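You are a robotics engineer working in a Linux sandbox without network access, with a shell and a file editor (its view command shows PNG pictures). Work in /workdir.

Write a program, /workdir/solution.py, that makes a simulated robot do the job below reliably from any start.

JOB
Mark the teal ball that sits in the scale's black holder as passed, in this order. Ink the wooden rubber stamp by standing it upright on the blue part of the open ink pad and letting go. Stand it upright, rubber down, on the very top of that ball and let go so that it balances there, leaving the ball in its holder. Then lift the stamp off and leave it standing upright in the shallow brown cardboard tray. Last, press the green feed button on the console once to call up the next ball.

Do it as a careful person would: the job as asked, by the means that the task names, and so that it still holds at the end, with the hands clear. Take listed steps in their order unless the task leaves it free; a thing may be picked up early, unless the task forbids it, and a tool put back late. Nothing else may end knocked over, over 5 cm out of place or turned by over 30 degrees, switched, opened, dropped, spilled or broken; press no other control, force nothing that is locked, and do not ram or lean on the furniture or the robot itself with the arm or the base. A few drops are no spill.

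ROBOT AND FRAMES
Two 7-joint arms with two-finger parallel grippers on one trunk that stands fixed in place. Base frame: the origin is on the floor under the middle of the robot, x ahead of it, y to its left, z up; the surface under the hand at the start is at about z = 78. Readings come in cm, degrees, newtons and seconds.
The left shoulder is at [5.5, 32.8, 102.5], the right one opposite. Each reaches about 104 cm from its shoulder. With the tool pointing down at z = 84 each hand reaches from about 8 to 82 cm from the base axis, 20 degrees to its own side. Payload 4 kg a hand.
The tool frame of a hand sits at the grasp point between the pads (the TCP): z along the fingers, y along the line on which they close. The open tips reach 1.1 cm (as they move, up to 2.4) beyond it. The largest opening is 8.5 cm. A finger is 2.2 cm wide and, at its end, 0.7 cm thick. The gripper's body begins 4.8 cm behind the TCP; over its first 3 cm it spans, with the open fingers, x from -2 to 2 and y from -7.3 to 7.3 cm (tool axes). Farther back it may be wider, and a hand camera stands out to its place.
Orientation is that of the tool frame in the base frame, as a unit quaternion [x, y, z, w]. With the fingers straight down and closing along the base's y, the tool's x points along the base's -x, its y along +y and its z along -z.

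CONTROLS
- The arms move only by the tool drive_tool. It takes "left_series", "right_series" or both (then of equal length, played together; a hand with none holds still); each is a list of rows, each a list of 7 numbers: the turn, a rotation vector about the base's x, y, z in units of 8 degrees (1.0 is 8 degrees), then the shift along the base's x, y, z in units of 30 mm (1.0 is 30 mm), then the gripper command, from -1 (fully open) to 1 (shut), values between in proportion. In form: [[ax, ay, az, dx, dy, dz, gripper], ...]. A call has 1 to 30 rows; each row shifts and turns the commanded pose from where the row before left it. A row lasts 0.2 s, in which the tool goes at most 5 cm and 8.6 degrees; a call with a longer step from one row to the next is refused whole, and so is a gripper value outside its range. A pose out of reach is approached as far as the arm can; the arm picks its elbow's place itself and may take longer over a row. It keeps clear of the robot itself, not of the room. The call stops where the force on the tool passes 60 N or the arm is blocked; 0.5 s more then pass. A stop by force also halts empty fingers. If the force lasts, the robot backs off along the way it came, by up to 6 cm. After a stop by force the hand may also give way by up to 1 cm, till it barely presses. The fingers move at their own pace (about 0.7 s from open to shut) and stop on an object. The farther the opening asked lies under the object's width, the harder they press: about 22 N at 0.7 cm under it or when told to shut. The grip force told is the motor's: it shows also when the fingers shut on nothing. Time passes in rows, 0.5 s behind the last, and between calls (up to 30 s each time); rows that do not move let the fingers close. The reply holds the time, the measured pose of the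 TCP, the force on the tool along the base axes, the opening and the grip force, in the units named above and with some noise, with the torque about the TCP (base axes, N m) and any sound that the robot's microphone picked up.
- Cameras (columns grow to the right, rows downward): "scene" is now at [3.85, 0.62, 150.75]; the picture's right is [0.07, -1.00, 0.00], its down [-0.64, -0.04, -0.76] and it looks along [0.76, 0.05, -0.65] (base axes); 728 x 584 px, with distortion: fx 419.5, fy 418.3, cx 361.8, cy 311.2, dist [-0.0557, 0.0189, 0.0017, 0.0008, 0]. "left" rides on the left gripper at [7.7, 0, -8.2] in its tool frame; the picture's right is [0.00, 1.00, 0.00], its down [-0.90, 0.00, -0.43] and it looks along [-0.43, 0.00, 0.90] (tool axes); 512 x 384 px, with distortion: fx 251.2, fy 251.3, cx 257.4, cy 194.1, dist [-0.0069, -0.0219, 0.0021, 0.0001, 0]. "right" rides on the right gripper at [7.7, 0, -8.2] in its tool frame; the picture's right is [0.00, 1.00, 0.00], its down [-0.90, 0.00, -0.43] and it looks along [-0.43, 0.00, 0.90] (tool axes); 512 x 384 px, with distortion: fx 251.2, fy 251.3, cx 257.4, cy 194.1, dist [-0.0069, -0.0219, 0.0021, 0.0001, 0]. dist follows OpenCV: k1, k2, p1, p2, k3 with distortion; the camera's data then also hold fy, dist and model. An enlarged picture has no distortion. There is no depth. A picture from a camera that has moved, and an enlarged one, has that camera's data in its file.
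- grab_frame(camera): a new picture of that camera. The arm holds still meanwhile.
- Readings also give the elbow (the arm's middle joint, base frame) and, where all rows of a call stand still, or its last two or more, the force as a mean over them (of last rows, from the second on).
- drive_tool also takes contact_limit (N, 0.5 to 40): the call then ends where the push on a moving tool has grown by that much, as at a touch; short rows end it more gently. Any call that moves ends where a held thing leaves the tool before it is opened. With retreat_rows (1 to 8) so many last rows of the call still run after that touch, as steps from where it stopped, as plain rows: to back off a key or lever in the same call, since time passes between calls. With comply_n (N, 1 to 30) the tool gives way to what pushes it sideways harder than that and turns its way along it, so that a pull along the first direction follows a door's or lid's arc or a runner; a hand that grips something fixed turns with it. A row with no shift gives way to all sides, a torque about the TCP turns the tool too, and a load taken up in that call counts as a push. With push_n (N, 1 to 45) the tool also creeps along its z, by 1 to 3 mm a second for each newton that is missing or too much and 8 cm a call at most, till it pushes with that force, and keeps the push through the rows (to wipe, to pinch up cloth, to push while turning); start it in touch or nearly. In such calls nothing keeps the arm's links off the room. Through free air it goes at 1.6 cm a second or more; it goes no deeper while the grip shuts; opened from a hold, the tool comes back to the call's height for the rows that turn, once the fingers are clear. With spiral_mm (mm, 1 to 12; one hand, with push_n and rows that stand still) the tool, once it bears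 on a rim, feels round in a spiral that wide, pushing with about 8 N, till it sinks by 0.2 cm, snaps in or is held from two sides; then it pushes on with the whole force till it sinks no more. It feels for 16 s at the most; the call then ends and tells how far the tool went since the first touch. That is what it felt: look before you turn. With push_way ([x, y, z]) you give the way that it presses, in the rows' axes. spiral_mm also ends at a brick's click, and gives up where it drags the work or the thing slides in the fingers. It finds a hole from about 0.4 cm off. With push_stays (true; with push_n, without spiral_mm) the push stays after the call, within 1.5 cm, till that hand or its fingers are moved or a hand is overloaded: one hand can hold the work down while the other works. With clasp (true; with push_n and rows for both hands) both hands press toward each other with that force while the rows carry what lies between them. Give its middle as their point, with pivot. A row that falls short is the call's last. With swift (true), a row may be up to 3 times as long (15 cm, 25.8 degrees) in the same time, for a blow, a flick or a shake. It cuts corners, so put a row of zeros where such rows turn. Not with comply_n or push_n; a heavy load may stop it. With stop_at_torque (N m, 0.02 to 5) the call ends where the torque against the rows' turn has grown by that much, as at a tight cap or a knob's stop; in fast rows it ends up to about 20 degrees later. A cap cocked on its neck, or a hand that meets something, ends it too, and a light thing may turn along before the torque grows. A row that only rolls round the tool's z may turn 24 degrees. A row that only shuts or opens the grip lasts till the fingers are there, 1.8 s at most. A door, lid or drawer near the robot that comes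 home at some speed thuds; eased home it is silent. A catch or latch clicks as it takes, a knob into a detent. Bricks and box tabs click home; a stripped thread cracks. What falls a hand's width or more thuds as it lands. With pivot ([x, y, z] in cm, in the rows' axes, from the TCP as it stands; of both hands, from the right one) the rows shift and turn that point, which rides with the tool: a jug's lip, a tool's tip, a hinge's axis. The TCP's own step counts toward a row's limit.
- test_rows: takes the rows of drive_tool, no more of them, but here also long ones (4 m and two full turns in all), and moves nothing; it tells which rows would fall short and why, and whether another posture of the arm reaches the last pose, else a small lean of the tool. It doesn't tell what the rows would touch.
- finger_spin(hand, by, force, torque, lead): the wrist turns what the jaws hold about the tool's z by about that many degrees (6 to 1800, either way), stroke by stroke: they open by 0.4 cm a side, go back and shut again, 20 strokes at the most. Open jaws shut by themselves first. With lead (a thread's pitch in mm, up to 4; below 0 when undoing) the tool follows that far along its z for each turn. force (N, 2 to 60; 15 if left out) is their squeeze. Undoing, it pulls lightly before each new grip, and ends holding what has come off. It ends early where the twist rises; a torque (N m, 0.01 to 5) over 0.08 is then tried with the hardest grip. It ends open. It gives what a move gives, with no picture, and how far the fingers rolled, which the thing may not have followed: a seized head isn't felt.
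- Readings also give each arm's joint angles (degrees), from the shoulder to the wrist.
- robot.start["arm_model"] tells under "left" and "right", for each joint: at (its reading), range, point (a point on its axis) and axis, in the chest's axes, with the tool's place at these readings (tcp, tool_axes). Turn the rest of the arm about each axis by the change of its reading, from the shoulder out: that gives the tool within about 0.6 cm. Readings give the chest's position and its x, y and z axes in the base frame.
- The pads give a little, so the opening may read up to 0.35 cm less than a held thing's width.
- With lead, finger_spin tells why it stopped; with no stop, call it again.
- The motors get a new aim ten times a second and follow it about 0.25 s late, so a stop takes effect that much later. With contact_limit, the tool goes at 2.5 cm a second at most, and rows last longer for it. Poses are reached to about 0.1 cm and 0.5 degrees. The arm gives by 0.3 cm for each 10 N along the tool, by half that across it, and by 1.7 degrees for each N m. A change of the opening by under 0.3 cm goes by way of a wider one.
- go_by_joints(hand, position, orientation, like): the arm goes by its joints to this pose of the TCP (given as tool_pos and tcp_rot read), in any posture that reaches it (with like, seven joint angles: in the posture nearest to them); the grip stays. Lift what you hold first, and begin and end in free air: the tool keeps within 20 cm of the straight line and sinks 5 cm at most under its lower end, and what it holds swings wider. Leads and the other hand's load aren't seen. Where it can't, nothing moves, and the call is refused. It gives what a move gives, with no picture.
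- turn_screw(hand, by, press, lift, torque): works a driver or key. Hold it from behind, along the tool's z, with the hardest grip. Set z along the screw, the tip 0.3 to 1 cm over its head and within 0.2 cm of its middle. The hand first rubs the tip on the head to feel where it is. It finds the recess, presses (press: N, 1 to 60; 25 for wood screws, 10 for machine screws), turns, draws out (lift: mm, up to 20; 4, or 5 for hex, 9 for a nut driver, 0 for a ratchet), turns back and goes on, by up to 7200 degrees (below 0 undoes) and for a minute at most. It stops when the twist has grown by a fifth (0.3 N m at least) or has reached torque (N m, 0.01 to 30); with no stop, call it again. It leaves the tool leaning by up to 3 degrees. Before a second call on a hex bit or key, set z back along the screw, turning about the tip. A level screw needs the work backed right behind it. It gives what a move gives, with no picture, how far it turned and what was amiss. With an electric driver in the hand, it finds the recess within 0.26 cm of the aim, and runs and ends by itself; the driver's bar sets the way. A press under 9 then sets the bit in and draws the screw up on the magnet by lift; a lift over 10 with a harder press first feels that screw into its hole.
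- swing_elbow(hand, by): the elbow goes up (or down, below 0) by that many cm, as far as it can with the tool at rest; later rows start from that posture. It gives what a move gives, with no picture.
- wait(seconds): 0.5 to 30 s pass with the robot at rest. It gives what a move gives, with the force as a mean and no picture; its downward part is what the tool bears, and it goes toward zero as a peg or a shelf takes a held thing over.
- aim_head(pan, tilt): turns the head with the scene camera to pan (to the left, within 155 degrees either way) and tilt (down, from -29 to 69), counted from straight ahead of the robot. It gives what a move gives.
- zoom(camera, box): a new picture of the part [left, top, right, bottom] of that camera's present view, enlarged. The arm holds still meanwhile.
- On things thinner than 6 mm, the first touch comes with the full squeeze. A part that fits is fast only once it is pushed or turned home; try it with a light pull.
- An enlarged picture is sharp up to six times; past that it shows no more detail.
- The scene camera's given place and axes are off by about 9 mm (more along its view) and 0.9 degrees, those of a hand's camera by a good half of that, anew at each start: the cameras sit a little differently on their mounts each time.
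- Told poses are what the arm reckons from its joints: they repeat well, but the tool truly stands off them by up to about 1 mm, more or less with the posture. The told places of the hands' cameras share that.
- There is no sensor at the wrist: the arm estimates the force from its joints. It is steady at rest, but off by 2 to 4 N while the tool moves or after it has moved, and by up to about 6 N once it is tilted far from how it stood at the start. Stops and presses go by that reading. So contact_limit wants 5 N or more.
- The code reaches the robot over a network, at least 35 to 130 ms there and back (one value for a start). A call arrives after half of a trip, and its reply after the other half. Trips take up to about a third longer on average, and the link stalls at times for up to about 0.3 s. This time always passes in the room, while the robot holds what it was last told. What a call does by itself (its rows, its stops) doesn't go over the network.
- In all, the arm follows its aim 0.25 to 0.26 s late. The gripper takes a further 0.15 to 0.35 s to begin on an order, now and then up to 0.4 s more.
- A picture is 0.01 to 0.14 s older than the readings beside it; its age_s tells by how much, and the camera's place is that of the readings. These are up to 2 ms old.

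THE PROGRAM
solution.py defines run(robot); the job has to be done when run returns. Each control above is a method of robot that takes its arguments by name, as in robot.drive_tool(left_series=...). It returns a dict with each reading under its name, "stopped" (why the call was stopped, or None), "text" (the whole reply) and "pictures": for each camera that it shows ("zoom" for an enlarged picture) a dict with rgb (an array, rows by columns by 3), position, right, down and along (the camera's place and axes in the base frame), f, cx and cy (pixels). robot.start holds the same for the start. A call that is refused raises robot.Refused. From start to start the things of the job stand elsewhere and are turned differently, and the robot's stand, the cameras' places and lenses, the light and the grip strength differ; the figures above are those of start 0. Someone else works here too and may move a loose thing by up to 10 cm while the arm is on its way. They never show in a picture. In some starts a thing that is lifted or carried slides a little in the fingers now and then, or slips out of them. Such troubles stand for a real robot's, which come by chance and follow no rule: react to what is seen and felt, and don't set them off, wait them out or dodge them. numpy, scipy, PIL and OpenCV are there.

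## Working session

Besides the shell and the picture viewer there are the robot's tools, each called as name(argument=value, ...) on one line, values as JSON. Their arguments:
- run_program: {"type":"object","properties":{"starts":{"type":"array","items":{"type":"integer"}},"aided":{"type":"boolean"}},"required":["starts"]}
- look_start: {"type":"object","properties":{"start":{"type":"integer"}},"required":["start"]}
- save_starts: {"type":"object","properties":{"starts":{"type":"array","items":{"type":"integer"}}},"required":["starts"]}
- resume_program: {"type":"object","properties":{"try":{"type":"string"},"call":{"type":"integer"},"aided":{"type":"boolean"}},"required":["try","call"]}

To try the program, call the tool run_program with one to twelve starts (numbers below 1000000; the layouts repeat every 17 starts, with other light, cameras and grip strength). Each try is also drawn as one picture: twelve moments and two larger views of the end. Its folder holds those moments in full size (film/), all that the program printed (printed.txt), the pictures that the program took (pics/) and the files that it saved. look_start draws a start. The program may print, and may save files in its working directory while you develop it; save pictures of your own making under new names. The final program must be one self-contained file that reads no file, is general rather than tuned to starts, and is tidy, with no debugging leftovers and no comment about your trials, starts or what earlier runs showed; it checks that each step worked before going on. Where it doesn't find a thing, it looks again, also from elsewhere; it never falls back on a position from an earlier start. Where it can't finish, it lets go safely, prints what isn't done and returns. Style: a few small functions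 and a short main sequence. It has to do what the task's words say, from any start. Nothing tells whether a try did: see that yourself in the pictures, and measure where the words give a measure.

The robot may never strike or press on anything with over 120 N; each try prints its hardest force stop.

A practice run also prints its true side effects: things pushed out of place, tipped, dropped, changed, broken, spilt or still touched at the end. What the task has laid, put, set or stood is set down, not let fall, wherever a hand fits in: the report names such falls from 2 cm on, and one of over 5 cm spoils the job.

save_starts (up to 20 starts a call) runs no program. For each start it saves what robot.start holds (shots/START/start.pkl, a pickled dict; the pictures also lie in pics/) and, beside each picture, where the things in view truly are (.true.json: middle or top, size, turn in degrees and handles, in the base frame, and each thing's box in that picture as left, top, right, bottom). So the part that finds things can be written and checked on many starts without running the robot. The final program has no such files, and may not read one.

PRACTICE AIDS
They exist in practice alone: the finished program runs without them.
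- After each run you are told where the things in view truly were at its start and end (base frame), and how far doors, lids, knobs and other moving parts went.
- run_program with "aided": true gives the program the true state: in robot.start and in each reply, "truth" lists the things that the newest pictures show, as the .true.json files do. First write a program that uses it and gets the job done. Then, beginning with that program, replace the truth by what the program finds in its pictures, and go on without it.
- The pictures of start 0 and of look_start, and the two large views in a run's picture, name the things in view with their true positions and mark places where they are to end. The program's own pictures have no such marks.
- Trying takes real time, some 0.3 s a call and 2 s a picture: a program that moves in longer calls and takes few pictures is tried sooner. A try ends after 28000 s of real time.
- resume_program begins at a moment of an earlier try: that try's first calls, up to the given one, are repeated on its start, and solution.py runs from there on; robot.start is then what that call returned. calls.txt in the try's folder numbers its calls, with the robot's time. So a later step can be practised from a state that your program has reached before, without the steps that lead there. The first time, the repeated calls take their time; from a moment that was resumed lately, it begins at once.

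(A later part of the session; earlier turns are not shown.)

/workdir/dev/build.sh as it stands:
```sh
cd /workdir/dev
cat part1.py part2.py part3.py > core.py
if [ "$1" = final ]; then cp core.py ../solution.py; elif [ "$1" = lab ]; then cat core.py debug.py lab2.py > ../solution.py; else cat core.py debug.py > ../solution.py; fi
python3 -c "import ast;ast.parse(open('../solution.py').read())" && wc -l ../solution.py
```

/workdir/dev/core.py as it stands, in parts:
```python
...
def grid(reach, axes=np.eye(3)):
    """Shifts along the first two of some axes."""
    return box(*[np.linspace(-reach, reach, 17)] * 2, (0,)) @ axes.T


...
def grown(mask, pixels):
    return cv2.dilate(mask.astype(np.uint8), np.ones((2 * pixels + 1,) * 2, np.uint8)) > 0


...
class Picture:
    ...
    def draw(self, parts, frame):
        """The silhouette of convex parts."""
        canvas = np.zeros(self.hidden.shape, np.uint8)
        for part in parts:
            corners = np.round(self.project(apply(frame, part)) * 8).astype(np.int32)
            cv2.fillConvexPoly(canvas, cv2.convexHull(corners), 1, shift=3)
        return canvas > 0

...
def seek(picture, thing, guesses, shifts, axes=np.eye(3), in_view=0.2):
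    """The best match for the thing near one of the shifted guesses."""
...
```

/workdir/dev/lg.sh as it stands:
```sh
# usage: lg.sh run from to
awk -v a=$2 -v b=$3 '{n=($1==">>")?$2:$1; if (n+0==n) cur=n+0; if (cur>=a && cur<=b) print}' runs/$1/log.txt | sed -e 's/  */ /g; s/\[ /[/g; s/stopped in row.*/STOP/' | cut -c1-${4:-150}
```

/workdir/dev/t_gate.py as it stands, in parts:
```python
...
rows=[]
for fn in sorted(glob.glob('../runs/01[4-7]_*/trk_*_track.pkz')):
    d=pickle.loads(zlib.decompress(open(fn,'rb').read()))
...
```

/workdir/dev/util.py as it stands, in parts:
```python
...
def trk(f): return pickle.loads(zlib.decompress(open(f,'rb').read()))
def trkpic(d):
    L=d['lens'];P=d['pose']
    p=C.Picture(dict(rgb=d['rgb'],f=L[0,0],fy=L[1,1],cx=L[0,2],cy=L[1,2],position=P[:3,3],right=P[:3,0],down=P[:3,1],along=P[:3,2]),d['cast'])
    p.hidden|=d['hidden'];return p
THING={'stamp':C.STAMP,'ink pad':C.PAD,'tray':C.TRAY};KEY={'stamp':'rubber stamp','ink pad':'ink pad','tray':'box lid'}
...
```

run_program(starts=[1,3,6,9,15,17], aided=true)

```text
start 1: the program ran to its end; ended at 345 s after 197 calls; force stops 0; side effects: none; picture: runs/027_start1/film.png
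truly, at the start (base frame, cm): rubber stamp middle [38.4, -13.9, 81.7], turned -35.0 degrees; ink pad top [44.2, 4.9, 79.4], turned -175.0 degrees; soccer ball middle [69.8, -16.9, 113.0], turned -90.0 degrees; box lid top [47.8, 25.2, 78.4], turned 90.0 degrees; feed button middle [65.8, 18.5, 83.9], slid to -0.0 (shut 0.0, open 0.4); scale ball holder middle [69.9, -16.9, 100.5], slid to 0.06 (shut -0.1, open 0.4); box lid middle [47.8, 25.2, 80.0], turned 90.0 degrees; main switch middle [66.6, 25.5, 84.5], turned to 90.0 degrees (shut 0.0, open 90.0); air valve lever middle [69.1, 37.0, 84.0], turned to 90.0 degrees (shut 0.0, open 90.0); ink pad middle [44.5, 1.3, 78.8], turned -175.0 degrees; emergency stop middle [72.9, 0.5, 85.9], slid to 0.0 (shut 0.0, open 0.8); calibrate button middle [65.8, 4.4, 83.9], slid to -0.0 (shut 0.0, open 0.4); index card middle [43.0, -48.0, 78.1], turned -87.0 degrees
truly, at the end (base frame, cm): rubber stamp middle [48.4, 25.7, 82.1], turned -136.0 degrees; ink pad top [44.2, 4.9, 79.4], turned -175.0 degrees; soccer ball middle [69.8, -16.9, 113.0], turned -90.0 degrees; box lid top [47.9, 25.2, 78.4], turned 90.0 degrees; feed button middle [65.8, 18.5, 83.9], slid to -0.0 (shut 0.0, open 0.4); reset button middle [65.8, 13.8, 83.9], slid to -0.0 (shut 0.0, open 0.4); main switch middle [66.6, 25.5, 84.5], turned to 90.0 degrees (shut 0.0, open 90.0); tare button middle [65.8, 9.1, 83.9], slid to -0.0 (shut 0.0, open 0.4); calibrate button middle [65.8, 4.4, 83.9], slid to -0.0 (shut 0.0, open 0.4); emergency stop middle [72.9, 0.5, 85.9], slid to 0.0 (shut 0.0, open 0.8); air valve lever middle [69.1, 37.0, 84.0], turned to 90.0 degrees (shut 0.0, open 90.0); box lid middle [47.9, 25.2, 80.0], turned 90.0 degrees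; ink pad middle [44.5, 1.3, 78.8], turned -175.0 degrees; ball stand middle [90.0, 22.0, 79.4], turned -90.0 degrees; test weight middle [81.0, 40.1, 80.9], turned -90.0 degrees; scale ball holder middle [69.9, -16.9, 100.5], slid to 0.06 (shut -0.1, open 0.4)
truly, parts that move: feed button slides from 0 (shut) to 4 (open) mm: -0 at the start, -0 to 4 on the way, -0 at the end; scale ball holder slides from -1 (shut) to 4 (open) mm: 0.6 at the start, 0.6 to 0.7 on the way, 0.6 at the end; main switch turns from 0 (shut) to 90 (open) degrees: 90 at the start, 90 to 90 on the way, 90 at the end; air valve lever turns from 0 (shut) to 90 (open) degrees: 90 at the start, 90 to 90 on the way, 90 at the end; emergency stop slides from 0 (shut) to 8 (open) mm: 0 at the start, 0 to 0 on the way, 0 at the end; calibrate button slides from 0 (shut) to 4 (open) mm: -0 at the start, -0 to -0 on the way, -0 at the end; tare button slides from 0 (shut) to 4 (open) mm: -0 at the start, -0 to -0 on the way, -0 at the end; reset button slides from 0 (shut) to 4 (open) mm: -0 at the start, -0 to -0 on the way, -0 at the end
TEST release at [-11.  16.   0.]
ink_stamp: the stamp slipped (test)
TEST release at [-28.  51.   0.]
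ink_stamp: the stamp slipped (test)
TEST release at [-13.  50.   0.]
ink_stamp: the stamp slipped (test)
TEST release at [-24.  51.   0.]
ink_stamp: the stamp slipped (test)
cpu 59

start 3: the program ran to its end; ended at 436 s after 238 calls; force stops 0; side effects: none; picture: runs/027_start3/film.png
truly, at the start (base frame, cm): rubber stamp middle [46.6, -24.5, 81.7], turned 81.0 degrees; ink pad top [48.9, -8.3, 79.4], turned -24.0 degrees; soccer ball middle [74.8, -26.9, 113.0], turned -90.0 degrees; box lid top [49.0, 33.7, 78.4], turned -102.0 degrees; feed button middle [70.8, 8.5, 83.9], slid to -0.0 (shut 0.0, open 0.4); scale ball holder middle [74.9, -26.9, 100.5], slid to 0.06 (shut -0.1, open 0.4); box lid middle [49.0, 33.7, 80.0], turned -102.0 degrees; ink pad middle [50.3, -5.0, 78.8], turned -24.0 degrees; calibrate button middle [70.8, -5.6, 83.9], slid to -0.0 (shut 0.0, open 0.4); emergency stop middle [77.9, -9.5, 85.9], slid to 0.0 (shut 0.0, open 0.8); tare button middle [70.8, -0.9, 83.9], slid to -0.0 (shut 0.0, open 0.4)
truly, at the end (base frame, cm): rubber stamp middle [49.1, 33.7, 82.1], turned 64.0 degrees; ink pad top [48.8, -8.4, 79.4], turned -24.0 degrees; soccer ball middle [74.8, -26.9, 113.0], turned -90.0 degrees; box lid top [49.1, 33.7, 78.4], turned -102.0 degrees; feed button middle [70.8, 8.5, 83.9], slid to -0.0 (shut 0.0, open 0.4); reset button middle [70.8, 3.8, 83.9], slid to -0.0 (shut 0.0, open 0.4); main switch middle [71.6, 15.5, 84.5], turned to 90.0 degrees (shut 0.0, open 90.0); tare button middle [70.8, -0.9, 83.9], slid to -0.0 (shut 0.0, open 0.4); calibrate button middle [70.8, -5.6, 83.9], slid to -0.0 (shut 0.0, open 0.4); emergency stop middle [77.9, -9.5, 85.9], slid to 0.0 (shut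 0.0, open 0.8); air valve lever middle [74.1, 27.0, 84.0], turned to 90.0 degrees (shut 0.0, open 90.0); ink pad middle [50.3, -5.1, 78.8], turned -24.0 degrees; ball stand middle [95.0, 12.0, 79.4], turned -90.0 degrees; test weight middle [86.0, 31.9, 80.9], turned -90.0 degrees; scale ball holder middle [74.9, -26.9, 100.5], slid to 0.06 (shut -0.1, open 0.4); box lid middle [49.1, 33.7, 80.0], turned -102.0 degrees
truly, parts that move: feed button slides from 0 (shut) to 4 (open) mm: -0 at the start, -0 to 4 on the way, -0 at the end; scale ball holder slides from -1 (shut) to 4 (open) mm: 0.6 at the start, 0.6 to 0.6 on the way, 0.6 at the end; calibrate button slides from 0 (shut) to 4 (open) mm: -0 at the start, -0 to -0 on the way, -0 at the end; emergency stop slides from 0 (shut) to 8 (open) mm: 0 at the start, 0 to 0 on the way, 0 at the end; tare button slides from 0 (shut) to 4 (open) mm: -0 at the start, -0 to -0 on the way, -0 at the end; reset button slides from 0 (shut) to 4 (open) mm: -0 at the start, -0 to -0 on the way, -0 at the end; main switch turns from 0 (shut) to 90 (open) degrees: 90 at the start, 90 to 90 on the way, 90 at the end; air valve lever turns from 0 (shut) to 90 (open) degrees: 90 at the start, 90 to 90 on the way, 90 at the end
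TEST release at [-19.  50.   0.]
ink_stamp: the stamp slipped (test)
TEST release at [-20.  51.   0.]
ink_stamp: the stamp slipped (test)
TEST release at [-19.  52.   0.]
ink_stamp: the stamp slipped (test)
ink_stamp: the stamp slipped out of the fingers
TEST release at [-10.  12.   0.]
mark_ball: the stamp slipped (test)
cpu 91

start 6: the program ran to its end; ended at 750 s after 262 calls; force stops 0; side effects: stamp tipped; stamp on the floor; picture: runs/027_start6/film.png
truly, at the start (base frame, cm): rubber stamp middle [35.5, -6.1, 81.7], turned -175.0 degrees; ink pad top [45.5, -4.0, 79.4], turned -68.0 degrees; soccer ball middle [69.8, -21.9, 113.0], turned -90.0 degrees; box lid top [44.7, 36.3, 78.4], turned 110.0 degrees; feed button middle [65.8, 13.5, 83.9], slid to -0.0 (shut 0.0, open 0.4); scale ball holder middle [69.9, -21.9, 100.5], slid to 0.06 (shut -0.1, open 0.4); box lid middle [44.7, 36.3, 80.0], turned 110.0 degrees; ink pad middle [48.9, -2.6, 78.8], turned -68.0 degrees; calibrate button middle [65.8, -0.6, 83.9], slid to -0.0 (shut 0.0, open 0.4); emergency stop middle [72.9, -4.5, 85.9], slid to 0.0 (shut 0.0, open 0.8); main switch middle [66.6, 20.5, 84.5], turned to 90.0 degrees (shut 0.0, open 90.0); air valve lever middle [69.1, 32.0, 84.0], turned to 90.0 degrees (shut 0.0, open 90.0); tare button middle [65.8, 4.1, 83.9], slid to -0.0 (shut 0.0, open 0.4)
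truly, at the end (base frame, cm): rubber stamp middle [33.4, 3.3, 1.5], turned 155.0 degrees; ink pad top [45.6, -4.0, 79.4], turned -68.0 degrees; soccer ball middle [69.8, -21.9, 113.0], turned -90.0 degrees; box lid top [44.7, 36.3, 78.4], turned 110.0 degrees; feed button middle [65.8, 13.5, 83.9], slid to -0.0 (shut 0.0, open 0.4); box lid middle [44.7, 36.3, 80.0], turned 110.0 degrees; main switch middle [66.6, 20.5, 84.5], turned to 90.0 degrees (shut 0.0, open 90.0); reset button middle [65.8, 8.8, 83.9], slid to -0.0 (shut 0.0, open 0.4); air valve lever middle [69.1, 32.0, 84.0], turned to 90.0 degrees (shut 0.0, open 90.0); tare button middle [65.8, 4.1, 83.9], slid to -0.0 (shut 0.0, open 0.4); ink pad middle [48.9, -2.7, 78.8], turned -68.0 degrees; calibrate button middle [65.8, -0.6, 83.9], slid to -0.0 (shut 0.0, open 0.4); pressure gauge middle [65.0, 46.6, 79.1], turned -90.0 degrees; bleed button middle [65.0, 51.3, 80.4], slid to -0.0 (shut 0.0, open 0.4)
truly, parts that move: feed button slides from 0 (shut) to 4 (open) mm: -0 at the start, -0 to -0 on the way, -0 at the end; scale ball holder slides from -1 (shut) to 4 (open) mm: 0.6 at the start, 0.6 to 0.6 on the way, 0.6 at the end; calibrate button slides from 0 (shut) to 4 (open) mm: -0 at the start, -0 to -0 on the way, -0 at the end; emergency stop slides from 0 (shut) to 8 (open) mm: 0 at the start, 0 to 0 on the way, 0 at the end; main switch turns from 0 (shut) to 90 (open) degrees: 90 at the start, 90 to 90 on the way, 90 at the end; air valve lever turns from 0 (shut) to 90 (open) degrees: 90 at the start, 90 to 90 on the way, 90 at the end; tare button slides from 0 (shut) to 4 (open) mm: -0 at the start, -0 to -0 on the way, -0 at the end; reset button slides from 0 (shut) to 4 (open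) mm: -0 at the start, -0 to -0 on the way, -0 at the end
ink_stamp: the stamp slipped out of the fingers
ink_stamp: the stamp slipped out of the fingers
ink_stamp: the stamp is not to be seen
ink_stamp: the stamp is not to be seen
ink_stamp: the stamp is not to be seen
ink_stamp: the stamp is not to be seen
ink_stamp: the stamp is not to be seen
Not done: ink stamp
Not done: mark ball
Not done: stow stamp
Not done: press feed
cpu 446

start 9: the program ran to its end; ended at 468 s after 263 calls; force stops 0; side effects: none; picture: runs/027_start9/film.png
truly, at the start (base frame, cm): rubber stamp middle [34.8, -14.7, 81.7], turned -23.0 degrees; ink pad top [56.1, -12.4, 79.4], turned 20.0 degrees; soccer ball middle [69.8, -16.9, 113.0], turned -90.0 degrees; box lid top [47.5, 30.5, 78.4], turned -84.0 degrees; feed button middle [65.8, 18.5, 83.9], slid to -0.0 (shut 0.0, open 0.4); scale ball holder middle [69.9, -16.9, 100.5], slid to 0.06 (shut -0.1, open 0.4); box lid middle [47.5, 30.5, 80.0], turned -84.0 degrees; ink pad middle [54.9, -9.0, 78.8], turned 20.0 degrees; main switch middle [66.6, 25.5, 84.5], turned to 90.0 degrees (shut 0.0, open 90.0); air valve lever middle [69.1, 37.0, 84.0], turned to 90.0 degrees (shut 0.0, open 90.0); emergency stop middle [72.9, 0.5, 85.9], slid to 0.0 (shut 0.0, open 0.8); calibrate button middle [65.8, 4.4, 83.9], slid to -0.0 (shut 0.0, open 0.4); index card middle [43.0, -48.0, 78.1], turned -87.0 degrees
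truly, at the end (base frame, cm): rubber stamp middle [47.7, 30.5, 82.1], turned -69.0 degrees; ink pad top [56.2, -12.4, 79.4], turned 20.0 degrees; soccer ball middle [69.8, -16.9, 113.0], turned -90.0 degrees; box lid top [47.5, 30.5, 78.4], turned -84.0 degrees; feed button middle [65.8, 18.5, 83.9], slid to -0.0 (shut 0.0, open 0.4); reset button middle [65.8, 13.8, 83.9], slid to -0.0 (shut 0.0, open 0.4); main switch middle [66.6, 25.5, 84.5], turned to 90.0 degrees (shut 0.0, open 90.0); tare button middle [65.8, 9.1, 83.9], slid to -0.0 (shut 0.0, open 0.4); calibrate button middle [65.8, 4.4, 83.9], slid to -0.0 (shut 0.0, open 0.4); emergency stop middle [72.9, 0.5, 85.9], slid to 0.0 (shut 0.0, open 0.8); air valve lever middle [69.1, 37.0, 84.0], turned to 90.0 degrees (shut 0.0, open 90.0); box lid middle [47.5, 30.5, 80.0], turned -84.0 degrees; test weight middle [81.0, 33.8, 80.9], turned -90.0 degrees; ball stand middle [90.0, 22.0, 79.4], turned -90.0 degrees; ink pad middle [55.0, -9.0, 78.8], turned 20.0 degrees; pressure gauge middle [65.0, 45.2, 79.1], turned -90.0 degrees
truly, parts that move: feed button slides from 0 (shut) to 4 (open) mm: -0 at the start, -0 to 4 on the way, -0 at the end; scale ball holder slides from -1 (shut) to 4 (open) mm: 0.6 at the start, 0.6 to 0.7 on the way, 0.6 at the end; main switch turns from 0 (shut) to 90 (open) degrees: 90 at the start, 90 to 90 on the way, 90 at the end; air valve lever turns from 0 (shut) to 90 (open) degrees: 90 at the start, 90 to 90 on the way, 90 at the end; emergency stop slides from 0 (shut) to 8 (open) mm: 0 at the start, 0 to 0 on the way, 0 at the end; calibrate button slides from 0 (shut) to 4 (open) mm: -0 at the start, -0 to -0 on the way, -0 at the end; tare button slides from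 0 (shut) to 4 (open) mm: -0 at the start, -0 to -0 on the way, -0 at the end; reset button slides from 0 (shut) to 4 (open) mm: -0 at the start, -0 to -0 on the way, -0 at the end
TEST release at [-11.  29.   0.]
ink_stamp: the stamp slipped (test)
ink_stamp: the arm cannot get there
TEST release at [-22.  32.   0.]
mark_ball: the stamp slipped (test)
TEST release at [-17.  32.   0.]
mark_ball: the stamp slipped (test)
TEST release at [-16.  32.   0.]
ink_stamp: the stamp slipped (test)
cpu 77

start 15: the program ran to its end; ended at 531 s after 307 calls; force stops 0; side effects: none; picture: runs/027_start15/film.png
truly, at the start (base frame, cm): rubber stamp middle [48.6, -27.8, 81.7], turned 92.0 degrees; ink pad top [56.6, -13.2, 79.4], turned -13.0 degrees; soccer ball middle [74.8, -21.9, 113.0], turned -90.0 degrees; box lid top [48.1, 28.5, 78.4], turned 89.0 degrees; feed button middle [70.8, 13.5, 83.9], slid to -0.0 (shut 0.0, open 0.4); scale ball holder middle [74.9, -21.9, 100.5], slid to 0.06 (shut -0.1, open 0.4); box lid middle [48.1, 28.5, 80.0], turned 89.0 degrees; ink pad middle [57.4, -9.7, 78.8], turned -13.0 degrees; calibrate button middle [70.8, -0.6, 83.9], slid to -0.0 (shut 0.0, open 0.4); emergency stop middle [77.9, -4.5, 85.9], slid to 0.0 (shut 0.0, open 0.8)
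truly, at the end (base frame, cm): rubber stamp middle [47.6, 29.2, 82.1], turned -75.0 degrees; ink pad top [56.6, -13.4, 79.4], turned -13.0 degrees; soccer ball middle [74.8, -21.9, 113.0], turned -90.0 degrees; box lid top [47.9, 29.1, 78.4], turned 89.0 degrees; feed button middle [70.8, 13.5, 83.9], slid to -0.0 (shut 0.0, open 0.4); reset button middle [70.8, 8.8, 83.9], slid to -0.0 (shut 0.0, open 0.4); tare button middle [70.8, 4.1, 83.9], slid to -0.0 (shut 0.0, open 0.4); main switch middle [71.6, 20.5, 84.5], turned to 90.0 degrees (shut 0.0, open 90.0); calibrate button middle [70.8, -0.6, 83.9], slid to -0.0 (shut 0.0, open 0.4); emergency stop middle [77.9, -4.5, 85.9], slid to 0.0 (shut 0.0, open 0.8); air valve lever middle [74.1, 32.0, 84.0], turned to 90.0 degrees (shut 0.0, open 90.0); test weight middle [86.0, 28.2, 80.9], turned -90.0 degrees; ink pad middle [57.4, -9.9, 78.8], turned -13.0 degrees; box lid middle [47.9, 29.1, 80.0], turned 89.0 degrees; ball stand middle [95.0, 17.0, 79.4], turned -90.0 degrees; pressure gauge middle [70.0, 39.6, 79.1], turned -90.0 degrees
truly, parts that move: feed button slides from 0 (shut) to 4 (open) mm: -0 at the start, -0 to 4 on the way, -0 at the end; scale ball holder slides from -1 (shut) to 4 (open) mm: 0.6 at the start, 0.6 to 0.7 on the way, 0.6 at the end; calibrate button slides from 0 (shut) to 4 (open) mm: -0 at the start, -0 to -0 on the way, -0 at the end; emergency stop slides from 0 (shut) to 8 (open) mm: 0 at the start, 0 to 0 on the way, 0 at the end; tare button slides from 0 (shut) to 4 (open) mm: -0 at the start, -0 to -0 on the way, -0 at the end; reset button slides from 0 (shut) to 4 (open) mm: -0 at the start, -0 to -0 on the way, -0 at the end; main switch turns from 0 (shut) to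 90 (open) degrees: 90 at the start, 90 to 90 on the way, 90 at the end; air valve lever turns from 0 (shut) to 90 (open) degrees: 90 at the start, 90 to 90 on the way, 90 at the end
TEST release at [-29.  35.   0.]
ink_stamp: the stamp slipped (test)
ink_stamp: the arm cannot get there
TEST release at [-10.  20.   0.]
ink_stamp: the stamp slipped (test)
TEST release at [-31.  35.   0.]
mark_ball: the stamp slipped (test)
ink_stamp: the stamp slipped out of the fingers
ink_stamp: the arm cannot get there
ink_stamp: the stamp slipped out of the fingers
TEST release at [-13.  19.   0.]
ink_stamp: the stamp slipped (test)
cpu 92

start 17: the program ran to its end; ended at 561 s after 310 calls; force stops 0; side effects: box lid was pushed out of place; picture: runs/027_start17/film.png
truly, at the start (base frame, cm): rubber stamp middle [50.4, -8.3, 81.7], turned 115.0 degrees; ink pad top [57.1, 4.2, 79.4], turned 13.0 degrees; soccer ball middle [79.8, -16.9, 113.0], turned -90.0 degrees; box lid top [52.9, 34.0, 78.4], turned -90.0 degrees; feed button middle [75.8, 18.5, 83.9], slid to -0.0 (shut 0.0, open 0.4); index card middle [53.0, -48.0, 78.1], turned -87.0 degrees; box lid middle [52.9, 34.0, 80.0], turned -90.0 degrees; index card middle [53.0, -65.0, 78.1], turned -92.0 degrees; lid middle [76.0, -80.0, 99.0], turned -90.0 degrees
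truly, at the end (base frame, cm): rubber stamp middle [42.9, 36.6, 82.1], turned 164.0 degrees; ink pad top [57.1, 4.0, 79.4], turned 13.0 degrees; soccer ball middle [79.8, -16.9, 113.0], turned -90.0 degrees; box lid top [43.1, 36.4, 78.4], turned -105.0 degrees; feed button middle [75.8, 18.5, 83.9], slid to -0.0 (shut 0.0, open 0.4); reset button middle [75.8, 13.8, 83.9], slid to -0.0 (shut 0.0, open 0.4); tare button middle [75.8, 9.1, 83.9], slid to -0.0 (shut 0.0, open 0.4); main switch middle [76.6, 25.5, 84.5], turned to 90.0 degrees (shut 0.0, open 90.0); calibrate button middle [75.8, 4.4, 83.9], slid to -0.0 (shut 0.0, open 0.4); emergency stop middle [82.9, 0.5, 85.9], slid to 0.0 (shut 0.0, open 0.8); air valve lever middle [79.1, 37.0, 84.0], turned to 90.0 degrees (shut 0.0, open 90.0); ink pad middle [56.3, 7.5, 78.8], turned 13.0 degrees; ball stand middle [100.0, 22.0, 79.4], turned -90.0 degrees; test weight middle [86.9, 45.5, 80.9], turned -90.0 degrees; box lid middle [43.1, 36.4, 80.0], turned -105.0 degrees; test weight middle [94.9, 45.5, 80.4], turned -90.0 degrees
truly, parts that move: feed button slides from 0 (shut) to 4 (open) mm: -0 at the start, -0 to 4 on the way, -0 at the end; scale ball holder slides from -1 (shut) to 4 (open) mm: 0.6 at the start, 0.6 to 0.7 on the way, 0.6 at the end; calibrate button slides from 0 (shut) to 4 (open) mm: -0 at the start, -0 to -0 on the way, -0 at the end; emergency stop slides from 0 (shut) to 8 (open) mm: 0 at the start, 0 to 0 on the way, 0 at the end; tare button slides from 0 (shut) to 4 (open) mm: -0 at the start, -0 to -0 on the way, -0 at the end; reset button slides from 0 (shut) to 4 (open) mm: -0 at the start, -0 to -0 on the way, -0 at the end; main switch turns from 0 (shut) to 90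 (open) degrees: 90 at the start, 90 to 90 on the way, 90 at the end; air valve lever turns from 0 (shut) to 90 (open) degrees: 90 at the start, 90 to 90 on the way, 90 at the end
TEST release at [-31.  34.   0.]
ink_stamp: the stamp slipped (test)
TEST release at [-11.  48.   0.]
ink_stamp: the stamp slipped (test)
ink_stamp: the arm cannot get there
ink_stamp: the arm cannot get there
TEST release at [-10.  45.   0.]
ink_stamp: the stamp slipped (test)
TEST release at [-17.  42.   0.]
ink_stamp: the stamp slipped (test)
stow_stamp: the stamp is not standing on the tray
stow_stamp: the stamp is not standing on the tray
cpu 95
```

```bash
cd /workdir/dev; sh build.sh final; cat > tl.py <<'E'
import sys
from util import *
last={}
for f in sorted(glob.glob(f'../runs/{sys.argv[1]}/trk_*')):
    T=trk(f)['truth']
    for k in sys.argv[2:]:
        t=T.get(k)
        if t is None: continue
        c=np.array(t['centre'])
        if k not in last or np.linalg.norm(c-last[k])>.35: print(f.split('_')[-2],k[:3],tuple(c.tolist()),t['yaw'],t.get('tilt'),end=' | ')
        last[k]=c
print()
E
python3 tl.py 027_start17 'box lid'; python3 tl.py 027_start6 'rubber stamp'; cd ..; grep -n -B22 -m2 'slipped' runs/027_start6/log.txt | grep -vE 'swing|lean' | sed -e 's/  */ /g; s/\[ /[/g; s/cpu.*//; s/^[0-9]*[-:]//; s/stopped.*/STOP/' | cut -c1-125 | tail -38
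```

```text
1159 ../solution.py
023 rub (35.5, -6.1, 81.7) -175.0 0 | 042 rub (35.4, -6.2, 86.3) -175.0 1 | 046 rub (41.3, 6.7, 79.5) -176.0 89 | 058 rub (41.5, 6.7, 83.9) -177.0 89 | 065 rub (33.4, 3.3, 1.5) 155.0 89 | 
 32 detect stamp 0.52 at [40.51 -5.02 81.86] d tilt 53.0 err [2.15 0.36 2.38] yaw -162/-175.0 tilt 0 
33 go_by 56.7 [30.89 -14.86 106.91] [60 -18 29 120 -6 54 36] gap 5.1@8 F [-0.9, 0.2, 0.8] w 5.43 like 1 
 34 detect stamp 0.93 at [35.62 -5.97 77.65] d tilt 0.9 err [0.14 0.08 -0.35] yaw 6/-175.0 tilt 0 
 34 grip heading 108 pitch 89 x_z 0.00 in stamp [0. 0. 5.7] 5.4 
35 go_by 60.7 [35.65 -6.17 93.71] [42 19 0 105 -1 55 -5] gap 10.6@5 F [-0.9, -1.8, -0.3] w 5.43 like 0 
 36 track stamp 0.97 at [35.53 -6.32 77.82] d [-0.06 -0.3 -0.18] tilt 0.6 err [0.03 -0.18 -0.18] yaw 6/-175.0 tilt 0 
37 drive 63.9 [35.6 -6.22 87.64] [41 24 0 110 -1 45 -5] gap 9.9@0 F [0.0, -1.2, -0.6] w 5.43 15 
 38 track stamp 0.95 at [35.54 -6.34 77.88] d [-0.04 -0.05 -0.12] tilt 0.6 err [0.02 -0.2 -0.12] yaw 6/-175.0 tilt 0 
39 drive 66.3 [35.55 -6.32 83.7 ] [41 29 0 113 -1 38 -5] gap 5.9@0 F [-1.3, -1.3, -0.8] w 5.43 15 
40 drive 68.0 [35.51 -6.33 83.68] [41 29 0 113 -1 38 -5] gap 5.9@0 F [-1.4, 1.0, -0.7] w 2.91 
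41 drive 69.0 [35.47 -6.32 88.25] [41 24 0 110 -1 46 -5] gap 10.5@5 F [-0.6, -2.6, -1.7] w 2.91 
 42 held stamp 0.89 at [35.45 -6.48 82.61] d [-0.09 -0.2 0.04] tilt 0.3 err [0.05 -0.26 0.01] yaw 8/-175.0 tilt 1 
 >> 42 carry
43 go_by 72.4 [42.95 2.86 90.18] [40 30 -12 98 20 44 13] gap 10.6@8 F [-1.0, -0.2, 3.7] w 0.0 like 0 
ink_stamp: the stamp slipped out of the fingers
-
 >> 45 ink_stamp
 >> 45 pick_up
 46 detect stamp 0.91 at [41.72 3.05 79.06] d tilt 89.8 err [0.17 0.04 -0.43] yaw -176/-176.0 tilt 89 
47 go_by 79.0 [33.9 -3.14 107.74] [21 -2 -28 108 4 49 -13] gap 10.1@5 F [-1.3, -1.4, -1.2] w 5.41 like 2 
 48 detect stamp 0.97 at [41.79 3.19 79.04] d tilt 90.8 err [0.26 0.18 -0.51] yaw -176/-176.0 tilt 89 
 48 grip heading -57 pitch 54 x_z 0.58 in stamp [0.43 1.23 7.05] 4.8 
49 go_by 83.4 [38.22 2.28 103.88] [36 18 -20 89 13 64 -52] gap 10.7@8 F [-1.5, 0.1, 0.8] w 5.41 like 1 
50 go_by 86.2 [40.49 7.55 96.97] [53 37 -10 70 20 79 -90] gap 9.0@5 F [-0.9, -3.1, -2.4] w 5.41 like 0 
51 go_by 88.9 [39.12 12.73 90.24] [70 57 3 52 26 93 -128] gap 8.9@4 F [0.4, -0.9, -2.3] w 5.41 like 2 
 52 track stamp 0.93 at [41.71 2.97 78.99] d [-0.01 -0.16 -0.61] tilt 89.7 err [0.16 -0.04 -0.49] yaw -176/-176.0 tilt 89 
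53 drive 92.1 [40.07 11.16 84.5 ] [68 59 2 58 28 85 -131] gap 6.5@0 F [-0.2, -0.8, 0.3] w 5.41 15 
 54 track stamp 0.90 at [41.67 3. 79.11] d [0. -0.16 -0.36] tilt 89.5 err [0.12 -0.01 -0.36] yaw -176/-176.0 tilt 89 
55 drive 94.6 [40.8 10.1 80.74] [68 61 2 61 28 80 -133] gap 2.8@0 F [-2.0, -0.8, -0.7] w 4.81 15 
56 drive 96.5 [40.78 10.13 80.79] [68 61 2 61 28 80 -133] gap 2.9@0 F [-1.4, -0.6, -1.0] w 3.04 
57 drive 97.5 [40.83 10.15 85.27] [68 58 2 60 27 84 -130] gap 7.3@0 F [-2.3, -0.7, -2.2] w 3.04 
 58 held stamp 0.95 at [41.72 3.02 83.69] d [0.02 -0.14 -0.24] tilt 89.7 err [0.05 0.02 -0.19] yaw -177/-177.0 tilt 89 
 >> 58 carry
59 go_by 101.1 [37.85 8.42 87.53] [57 40 0 83 8 60 -127] gap 8.3@5 F [0.2, -1.5, -1.8] w 2.99 like 1 
60 go_by 103.1 [36.91 6.06 93.49] [47 21 0 106 -12 36 -122] gap 8.8@5 F [-1.6, 0.0, -0.3] w 2.99 like 0 
61 go_by 105.3 [39.4 10.08 95.97] [43 19 -7 116 -28 9 -123] gap 10.3@5 F [-2.2, -0.6, -1.7] w 2.99 like 3 
62 go_by 107.8 [44.67 4.22 98.44] [42 16 -10 127 -51 -18 -119] gap 11.1@5 F [-2.7, 0.5, -0.2] w 0.0 like 0 STOP
ink_stamp: the stamp slipped out of the fingersTraceback (most recent call last):
  File "/workdir/dev/tl.py", line 9, in <module>
    c=np.array(t['centre'])
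               ~^^^^^^^^^^
KeyError: 'centre'
```

```bash
cd /workdir/dev; sed -i "s/c=np.array(t\['centre'\])/c=np.array(t.get('centre',t.get('top')))[:2 if k!='rubber stamp' else 3]/" tl.py; python3 tl.py 027_start17 'box lid'; cd ..; grep -nE '>> [0-9]+ (drag|[a-z]+_(stamp|ball|feed))|^[a-zT]' runs/027_start17/log.txt | sed -e 's/  */ /g; s/^[0-9]*://' | tr '\n' ';' | cut -c1-1200
```

```text
022 box (52.9, 34.0) -90.0 None | 079 box (43.4, 36.5) -104.0 None | 
 >> 21 ink_stamp;TEST release at [-31. 34. 0.];ink_stamp: the stamp slipped (test); >> 45 ink_stamp;TEST release at [-11. 48. 0.];ink_stamp: the stamp slipped (test); >> 67 ink_stamp; >> 70 drag_clear;ink_stamp: the arm cannot get there; >> 100 ink_stamp;ink_stamp: the arm cannot get there; >> 121 ink_stamp;TEST release at [-10. 45. 0.];ink_stamp: the stamp slipped (test); >> 140 ink_stamp;TEST release at [-17. 42. 0.];ink_stamp: the stamp slipped (test); >> 158 ink_stamp; >> 183 mark_ball; >> 201 stow_stamp;stow_stamp: the stamp is not standing on the tray; >> 221 stow_stamp;stow_stamp: the stamp is not standing on the tray; >> 249 stow_stamp; >> 253 drag_clear; >> 295 press_feed;
```

```bash
cd /workdir; sh dev/lg.sh 027_start17 68 82 130 | grep -vE 'swing|lean' ; echo ...; sh dev/lg.sh 027_start17 209 222 125 | grep -vE 'swing|lean'; cd dev; python3 - <<'E'
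import glob,cv2,numpy as np
fs=sorted(glob.glob('../runs/027_start17/dbg_*.jpg'))
pick=[f for f in fs if int(f.split('dbg_')[1][:3]) in (70,79,81,82,213,214,215,220,221) and 'L' not in f.split('dbg_')[1]]
ims=[]
for f in pick[:8]:
    im=cv2.resize(cv2.imread(f),(320,240),interpolation=cv2.INTER_AREA);cv2.putText(im,f.split('dbg_')[1][:3],(3,230),0,.6,(0,255,255),2);ims.append(im)
while len(ims)%4: ims.append(ims[0]*0)
cv2.imwrite('a.png',np.vstack([np.hstack(ims[k:k+4]) for k in range(0,len(ims),4)]))
E
```

```text
 68 detect stamp 0.88 at [67.75 32.52 79.29] d tilt 90.4 err [0.15 -0.2 -0.23] yaw 93/92.0 tilt 89 cpu 3.1
69 go_by 120.5 [55.37 24.33 105.92] [55 41 2 55 14 51 -26] gap 9.7@5 F [2.2, -0.8, 1.2] w 5.4 like 1 
 70 detect stamp 0.94 at [67.91 32.73 78.82] d tilt 89.4 err [0.3 -0.05 -0.64] yaw 92/92.0 tilt 89 cpu 2.4
 70 no grip
 >> 70 drag_clear
71 go_by 126.4 [60.35 27.28 98.89] [57 52 2 50 31 48 -49] gap 14.4@4 F [2.3, -0.2, -0.3] w 5.4 like 1 
72 go_by 128.4 [63.28 31.17 91.95] [59 63 0 45 51 44 -73] gap 9.8@3 F [2.6, -1.1, -1.2] w 5.4 like 0 
73 drive 129.9 [63.28 31.18 92.12] [59 63 0 45 51 44 -73] gap 10.0@3 F [2.1, -0.9, -0.4] w 1.51 
74 drive 134.1 [67.35 32.32 84.09] [57 75 0 33 50 42 -71] gap 1.8@3 F [3.0, -1.2, -0.4] w 1.51 15 
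75 drive 138.8 [67.35 32.49 83.14] [57 76 0 32 49 42 -71] gap 1.0@3 F [0.9, 0.4, -0.3] w 1.51 6 STOP
76 drive 144.2 [56.56 31.25 82.79] [69 65 10 58 55 35 -92] gap 4.0@3 F [3.8, -0.7, -1.4] w 1.51 20 
77 drive 145.7 [52.44 30.19 91.95] [71 54 7 64 54 41 -89] gap 8.3@4 F [2.4, -0.6, -2.1] w 1.51 
78 drive 147.1 [52.47 30.2 91.95] [71 54 7 64 54 41 -89] gap 8.4@4 F [1.6, -0.7, -1.7] w 5.4 
 79 detect stamp 0.89 at [58.6 31.68 79.16] d tilt 89.8 err [-0. -0.09 -0.32] yaw 92/92.0 tilt 89 cpu 2.9
80 go_by 152.5 [44.87 26.12 105.79] [54 41 -28 59 50 66 -65] gap 10.1@5 F [1.1, -0.3, -0.7] w 5.4 like 1 
 81 detect stamp 0.94 at [58.73 31.72 78.98] d tilt 90.0 err [0.13 -0.05 -0.52] yaw 92/92.0 tilt 89 cpu 2.1
 81 grip heading 2 pitch 35 x_z 0.82 in stamp [0.02 0.94 4.96] 4.8 cpu 5.4
82 go_by 156.7 [53.98 24.93 101.46] [59 47 -8 53 41 61 -70] gap 11.5@5 F [1.5, -2.4, -0.8] w 5.4 like 1 
...
 209 held stamp 0.94 at [65.48 -7.04 125.48] d [0.01 -0.04 0. ] tilt 1.1 err [-0.19 -0.07 -0.02] yaw 60/60.0 tilt 1 cpu 0.2
 >> 209 carry
210 go_by 371.6 [65.11 9.55 116.32] [50 34 -8 75 82 57 -90] gap 8.8@5 F [2.7, -0.9, -1.3] w 2.93 like 1 
211 go_by 373.7 [60.18 24.18 101.65] [49 47 -20 82 109 48 -109] gap 14.8@5 F [1.3, -1.1, -2.0] w 2.93 like 0 
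212 go_by 375.9 [52.71 33.71 88.62] [45 59 -28 84 138 38 -129] gap 8.4@3 F [3.9, 0.7, -0.6] w 2.93 like 1 
 213 track tray 0.19 at [54.59 34.86 78.41] d [1.81 1.16 -0. ] tilt 0.0 err [11.19 -1.64] yaw 88/-104.0 cpu 0.1
 >> 213 set_down
 214 held stamp 0.94 at [52.87 33.78 82.85] d [0.07 0.1 -0.03] tilt 2.0 err [-0.03 -0.31 -0.05] yaw 119/119.0 tilt 0 cpu 0.1
215 drive 378.7 [52.79 33.87 87.67] [45 60 -29 84 138 38 -128] gap 7.7@3 F [3.6, -1.6, 1.6] w 2.93 10 STOP
216 drive 380.6 [52.72 33.8 87.68] [44 60 -29 84 138 37 -128] gap 7.7@3 F [3.7, -0.7, 2.3] w 2.93 5 STOP
217 drive 382.6 [52.72 33.82 87.68] [44 60 -29 84 137 37 -127] gap 7.7@3 F [3.9, -1.0, 1.6] w 2.93 5 STOP
218 drive 384.2 [52.72 33.82 87.68] [44 60 -29 84 137 37 -127] gap 7.6@3 F [2.7, -2.1, 1.1] w 5.45 
219 drive 385.8 [49.05 30.1 96.17] [44 46 -30 94 129 36 -124] gap 14.7@3 F [3.7, -0.4, -0.6] w 5.45 
220 wait 387.8 [49.05 30.14 96.15] [44 47 -30 94 128 36 -124] gap 14.5@3 F [3.9, -0.5, 0.2] w 5.45 
 221 track stamp 0.27 at [51.25 31.65 82.08] d [-1.54 -2.14 0.17] tilt 2.2 err [4.17 0.17 5.88] yaw 121/96.0 tilt 89 cpu 0.1
stow_stamp: the stamp is not standing on the tray
 >> 221 free_hand
 >> 221 stow_stamp
 >> 221 pick_up
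 222 detect stamp 0.88 at [50.66 31.56 79.27] d tilt 92.8 err [-0.22 -0.15 -0.81] yaw -85/96.0 tilt 89 cpu 3.4
```

View /workdir/dev/a.png

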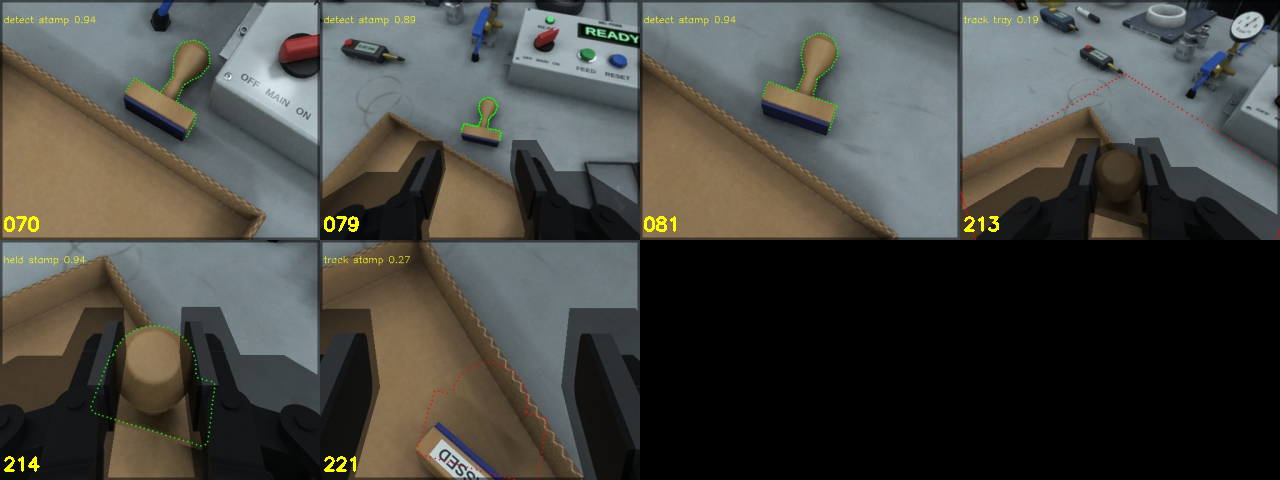

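```bash
cd /workdir/dev; cat > t_fol.py <<'E'
from util import *
from core import *
rows=[]
for f in sorted(glob.glob('../runs/0[12]*/trk_*track*')):
    try:d=trk(f)
    except Exception: continue
    if d.get('thing') not in('tray','ink pad') or 'cast' not in d or d['cast'] is None: continue
    th=THING[d['thing']];t=d['truth'].get(KEY[th.name])
    p=trkpic(d);b=d['guesses'][0]
    body=p.draw(th.parts[:1],b);m=p.masks[th.colour]
    unc=((body|m)&~p.hidden).sum()/max(body.sum(),1)
    wrong=(body&~grown(m,4)&~p.hidden).sum()/max(body.sum(),1)
    s=seek(p,th,[b],grid(th.size/2)).score
    off=np.nan if t is None else norm(b[:2,3]-t['top'][:2])
    rows.append((th.name,f[8:].replace('trk_','').replace('_track.pkz',''),s,unc,wrong,off))
pickle.dump(rows,open('fol.pkl','wb'))
for name in('tray','ink pad'):
    R=[r for r in rows if r[0]==name];good=[r for r in R if not r[5]>1.5]
    print(name,len(R),'in place or unknown:',len(good),'wrong pct',np.percentile([r[4] for r in good],[50,90,99,100]),'score pct',np.percentile([r[2] for r in good],[0,1,10,50]),'kept blind',sum(r[2]<=.8 and r[3]<=.5 for r in good))
    for r in R:
        if r[5]>1.5 or r[4]>.05: print('  ',r[1],'score %.2f unc %.2f wrong %.2f off %.1f'%r[2:])
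E
timeout 550 python3 t_fol.py
```

```text
tray 97 in place or unknown: 87 wrong pct [0.   0.01 0.03 0.03] score pct [0.94 0.95 0.96 0.98] kept blind 0
   017_start30/456 score 0.99 unc 0.39 wrong 0.04 off 1.5
   020_start19/135 score 0.97 unc 0.52 wrong 0.04 off 2.4
   020_start21/119 score 0.99 unc 0.34 wrong 0.08 off 3.5
   020_start24/102 score 0.98 unc 0.42 wrong 0.18 off 4.9
   020_start25/113 score 0.99 unc 0.37 wrong 0.14 off 4.2
   020_start28/128 score 0.98 unc 0.39 wrong 0.06 off 2.7
   020_start31/096 score 0.96 unc 0.30 wrong 0.12 off 4.0
   027_start17/213 score 0.16 unc 0.42 wrong 0.21 off 9.8
   027_start17/241 score 0.08 unc 0.43 wrong 0.20 off 10.0
   027_start17/276 score 0.10 unc 0.67 wrong 0.09 off 10.0
ink pad 136 in place or unknown: 129 wrong pct [0.   0.22 0.29 0.29] score pct [0.05 0.24 0.76 0.92] kept blind 10
   010_start0/052 score 0.78 unc 1.05 wrong 0.23 off 0.1
   011_start1/057 score 0.68 unc 1.01 wrong 0.29 off 0.0
   011_start1/090 score 0.83 unc 1.02 wrong 0.23 off 0.1
   011_start15/053 score 0.84 unc 1.02 wrong 0.21 off 0.1
   011_start3/051 score 0.88 unc 1.02 wrong 0.19 off 0.1
   013_start17/049 score 0.84 unc 1.05 wrong 0.23 off 0.3
   013_start19/054 score 0.85 unc 1.05 wrong 0.22 off 0.2
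   013_start21/049 score 0.84 unc 1.08 wrong 0.18 off 0.1
   013_start21/082 score 0.88 unc 1.10 wrong 0.19 off 0.1
   013_start22/049 score 0.83 unc 1.13 wrong 0.20 off 0.0
   014_start19/077 score 0.68 unc 1.19 wrong 0.29 off 0.1
   014_start23/053 score 0.74 unc 1.00 wrong 0.27 off 0.1
   014_start24/057 score 0.82 unc 1.00 wrong 0.21 off 0.1
   014_start25/120 score 0.81 unc 1.01 wrong 0.25 off 0.0
   014_start27/049 score 0.81 unc 1.14 wrong 0.23 off 0.1
   014_start28/049 score 0.81 unc 0.99 wrong 0.25 off 0.1
   015_start29/052 score 0.78 unc 1.01 wrong 0.27 off 0.1
   015_start30/049 score 0.88 unc 1.04 wrong 0.18 off 0.2
   015_start31/053 score 0.76 unc 1.02 wrong 0.25 off 0.1
   015_start32/052 score 0.88 unc 1.02 wrong 0.22 off 0.2
   015_start33/049 score 0.87 unc 1.11 wrong 0.20 off 0.1
   015_start35/091 score 0.75 unc 1.06 wrong 0.23 off 0.1
   015_start36/054 score 0.82 unc 1.00 wrong 0.22 off 0.2
   015_start37/049 score 0.88 unc 1.01 wrong 0.20 off 0.1
   015_start38/049 score 0.87 unc 1.10 wrong 0.20 off 0.0
   015_start39/049 score 0.84 unc 1.14 wrong 0.19 off 0.3
   015_start39/092 score 0.43 unc 1.10 wrong 0.28 off 0.1
   015_start39/178 score 0.84 unc 1.07 wrong 0.21 off 0.2
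   016_start32/086 score 0.98 unc 1.13 wrong 0.10 off 0.9
   017_start30/344 score 0.95 unc 0.47 wrong 0.12 off 2.1
   020_start19/054 score 0.00 unc 2.07 wrong 0.54 off 8.5
   020_start21/049 score 0.65 unc 0.30 wrong 0.06 off 2.9
   020_start24/054 score 0.04 unc 0.64 wrong 0.02 off 4.0
   020_start25/069 score 0.90 unc 1.40 wrong 0.36 off 3.4
   020_start28/078 score 0.00 unc 0.61 wrong 0.16 off 8.7
   020_start31/049 score 0.00 unc 0.60 wrong 0.12 off 5.5
```

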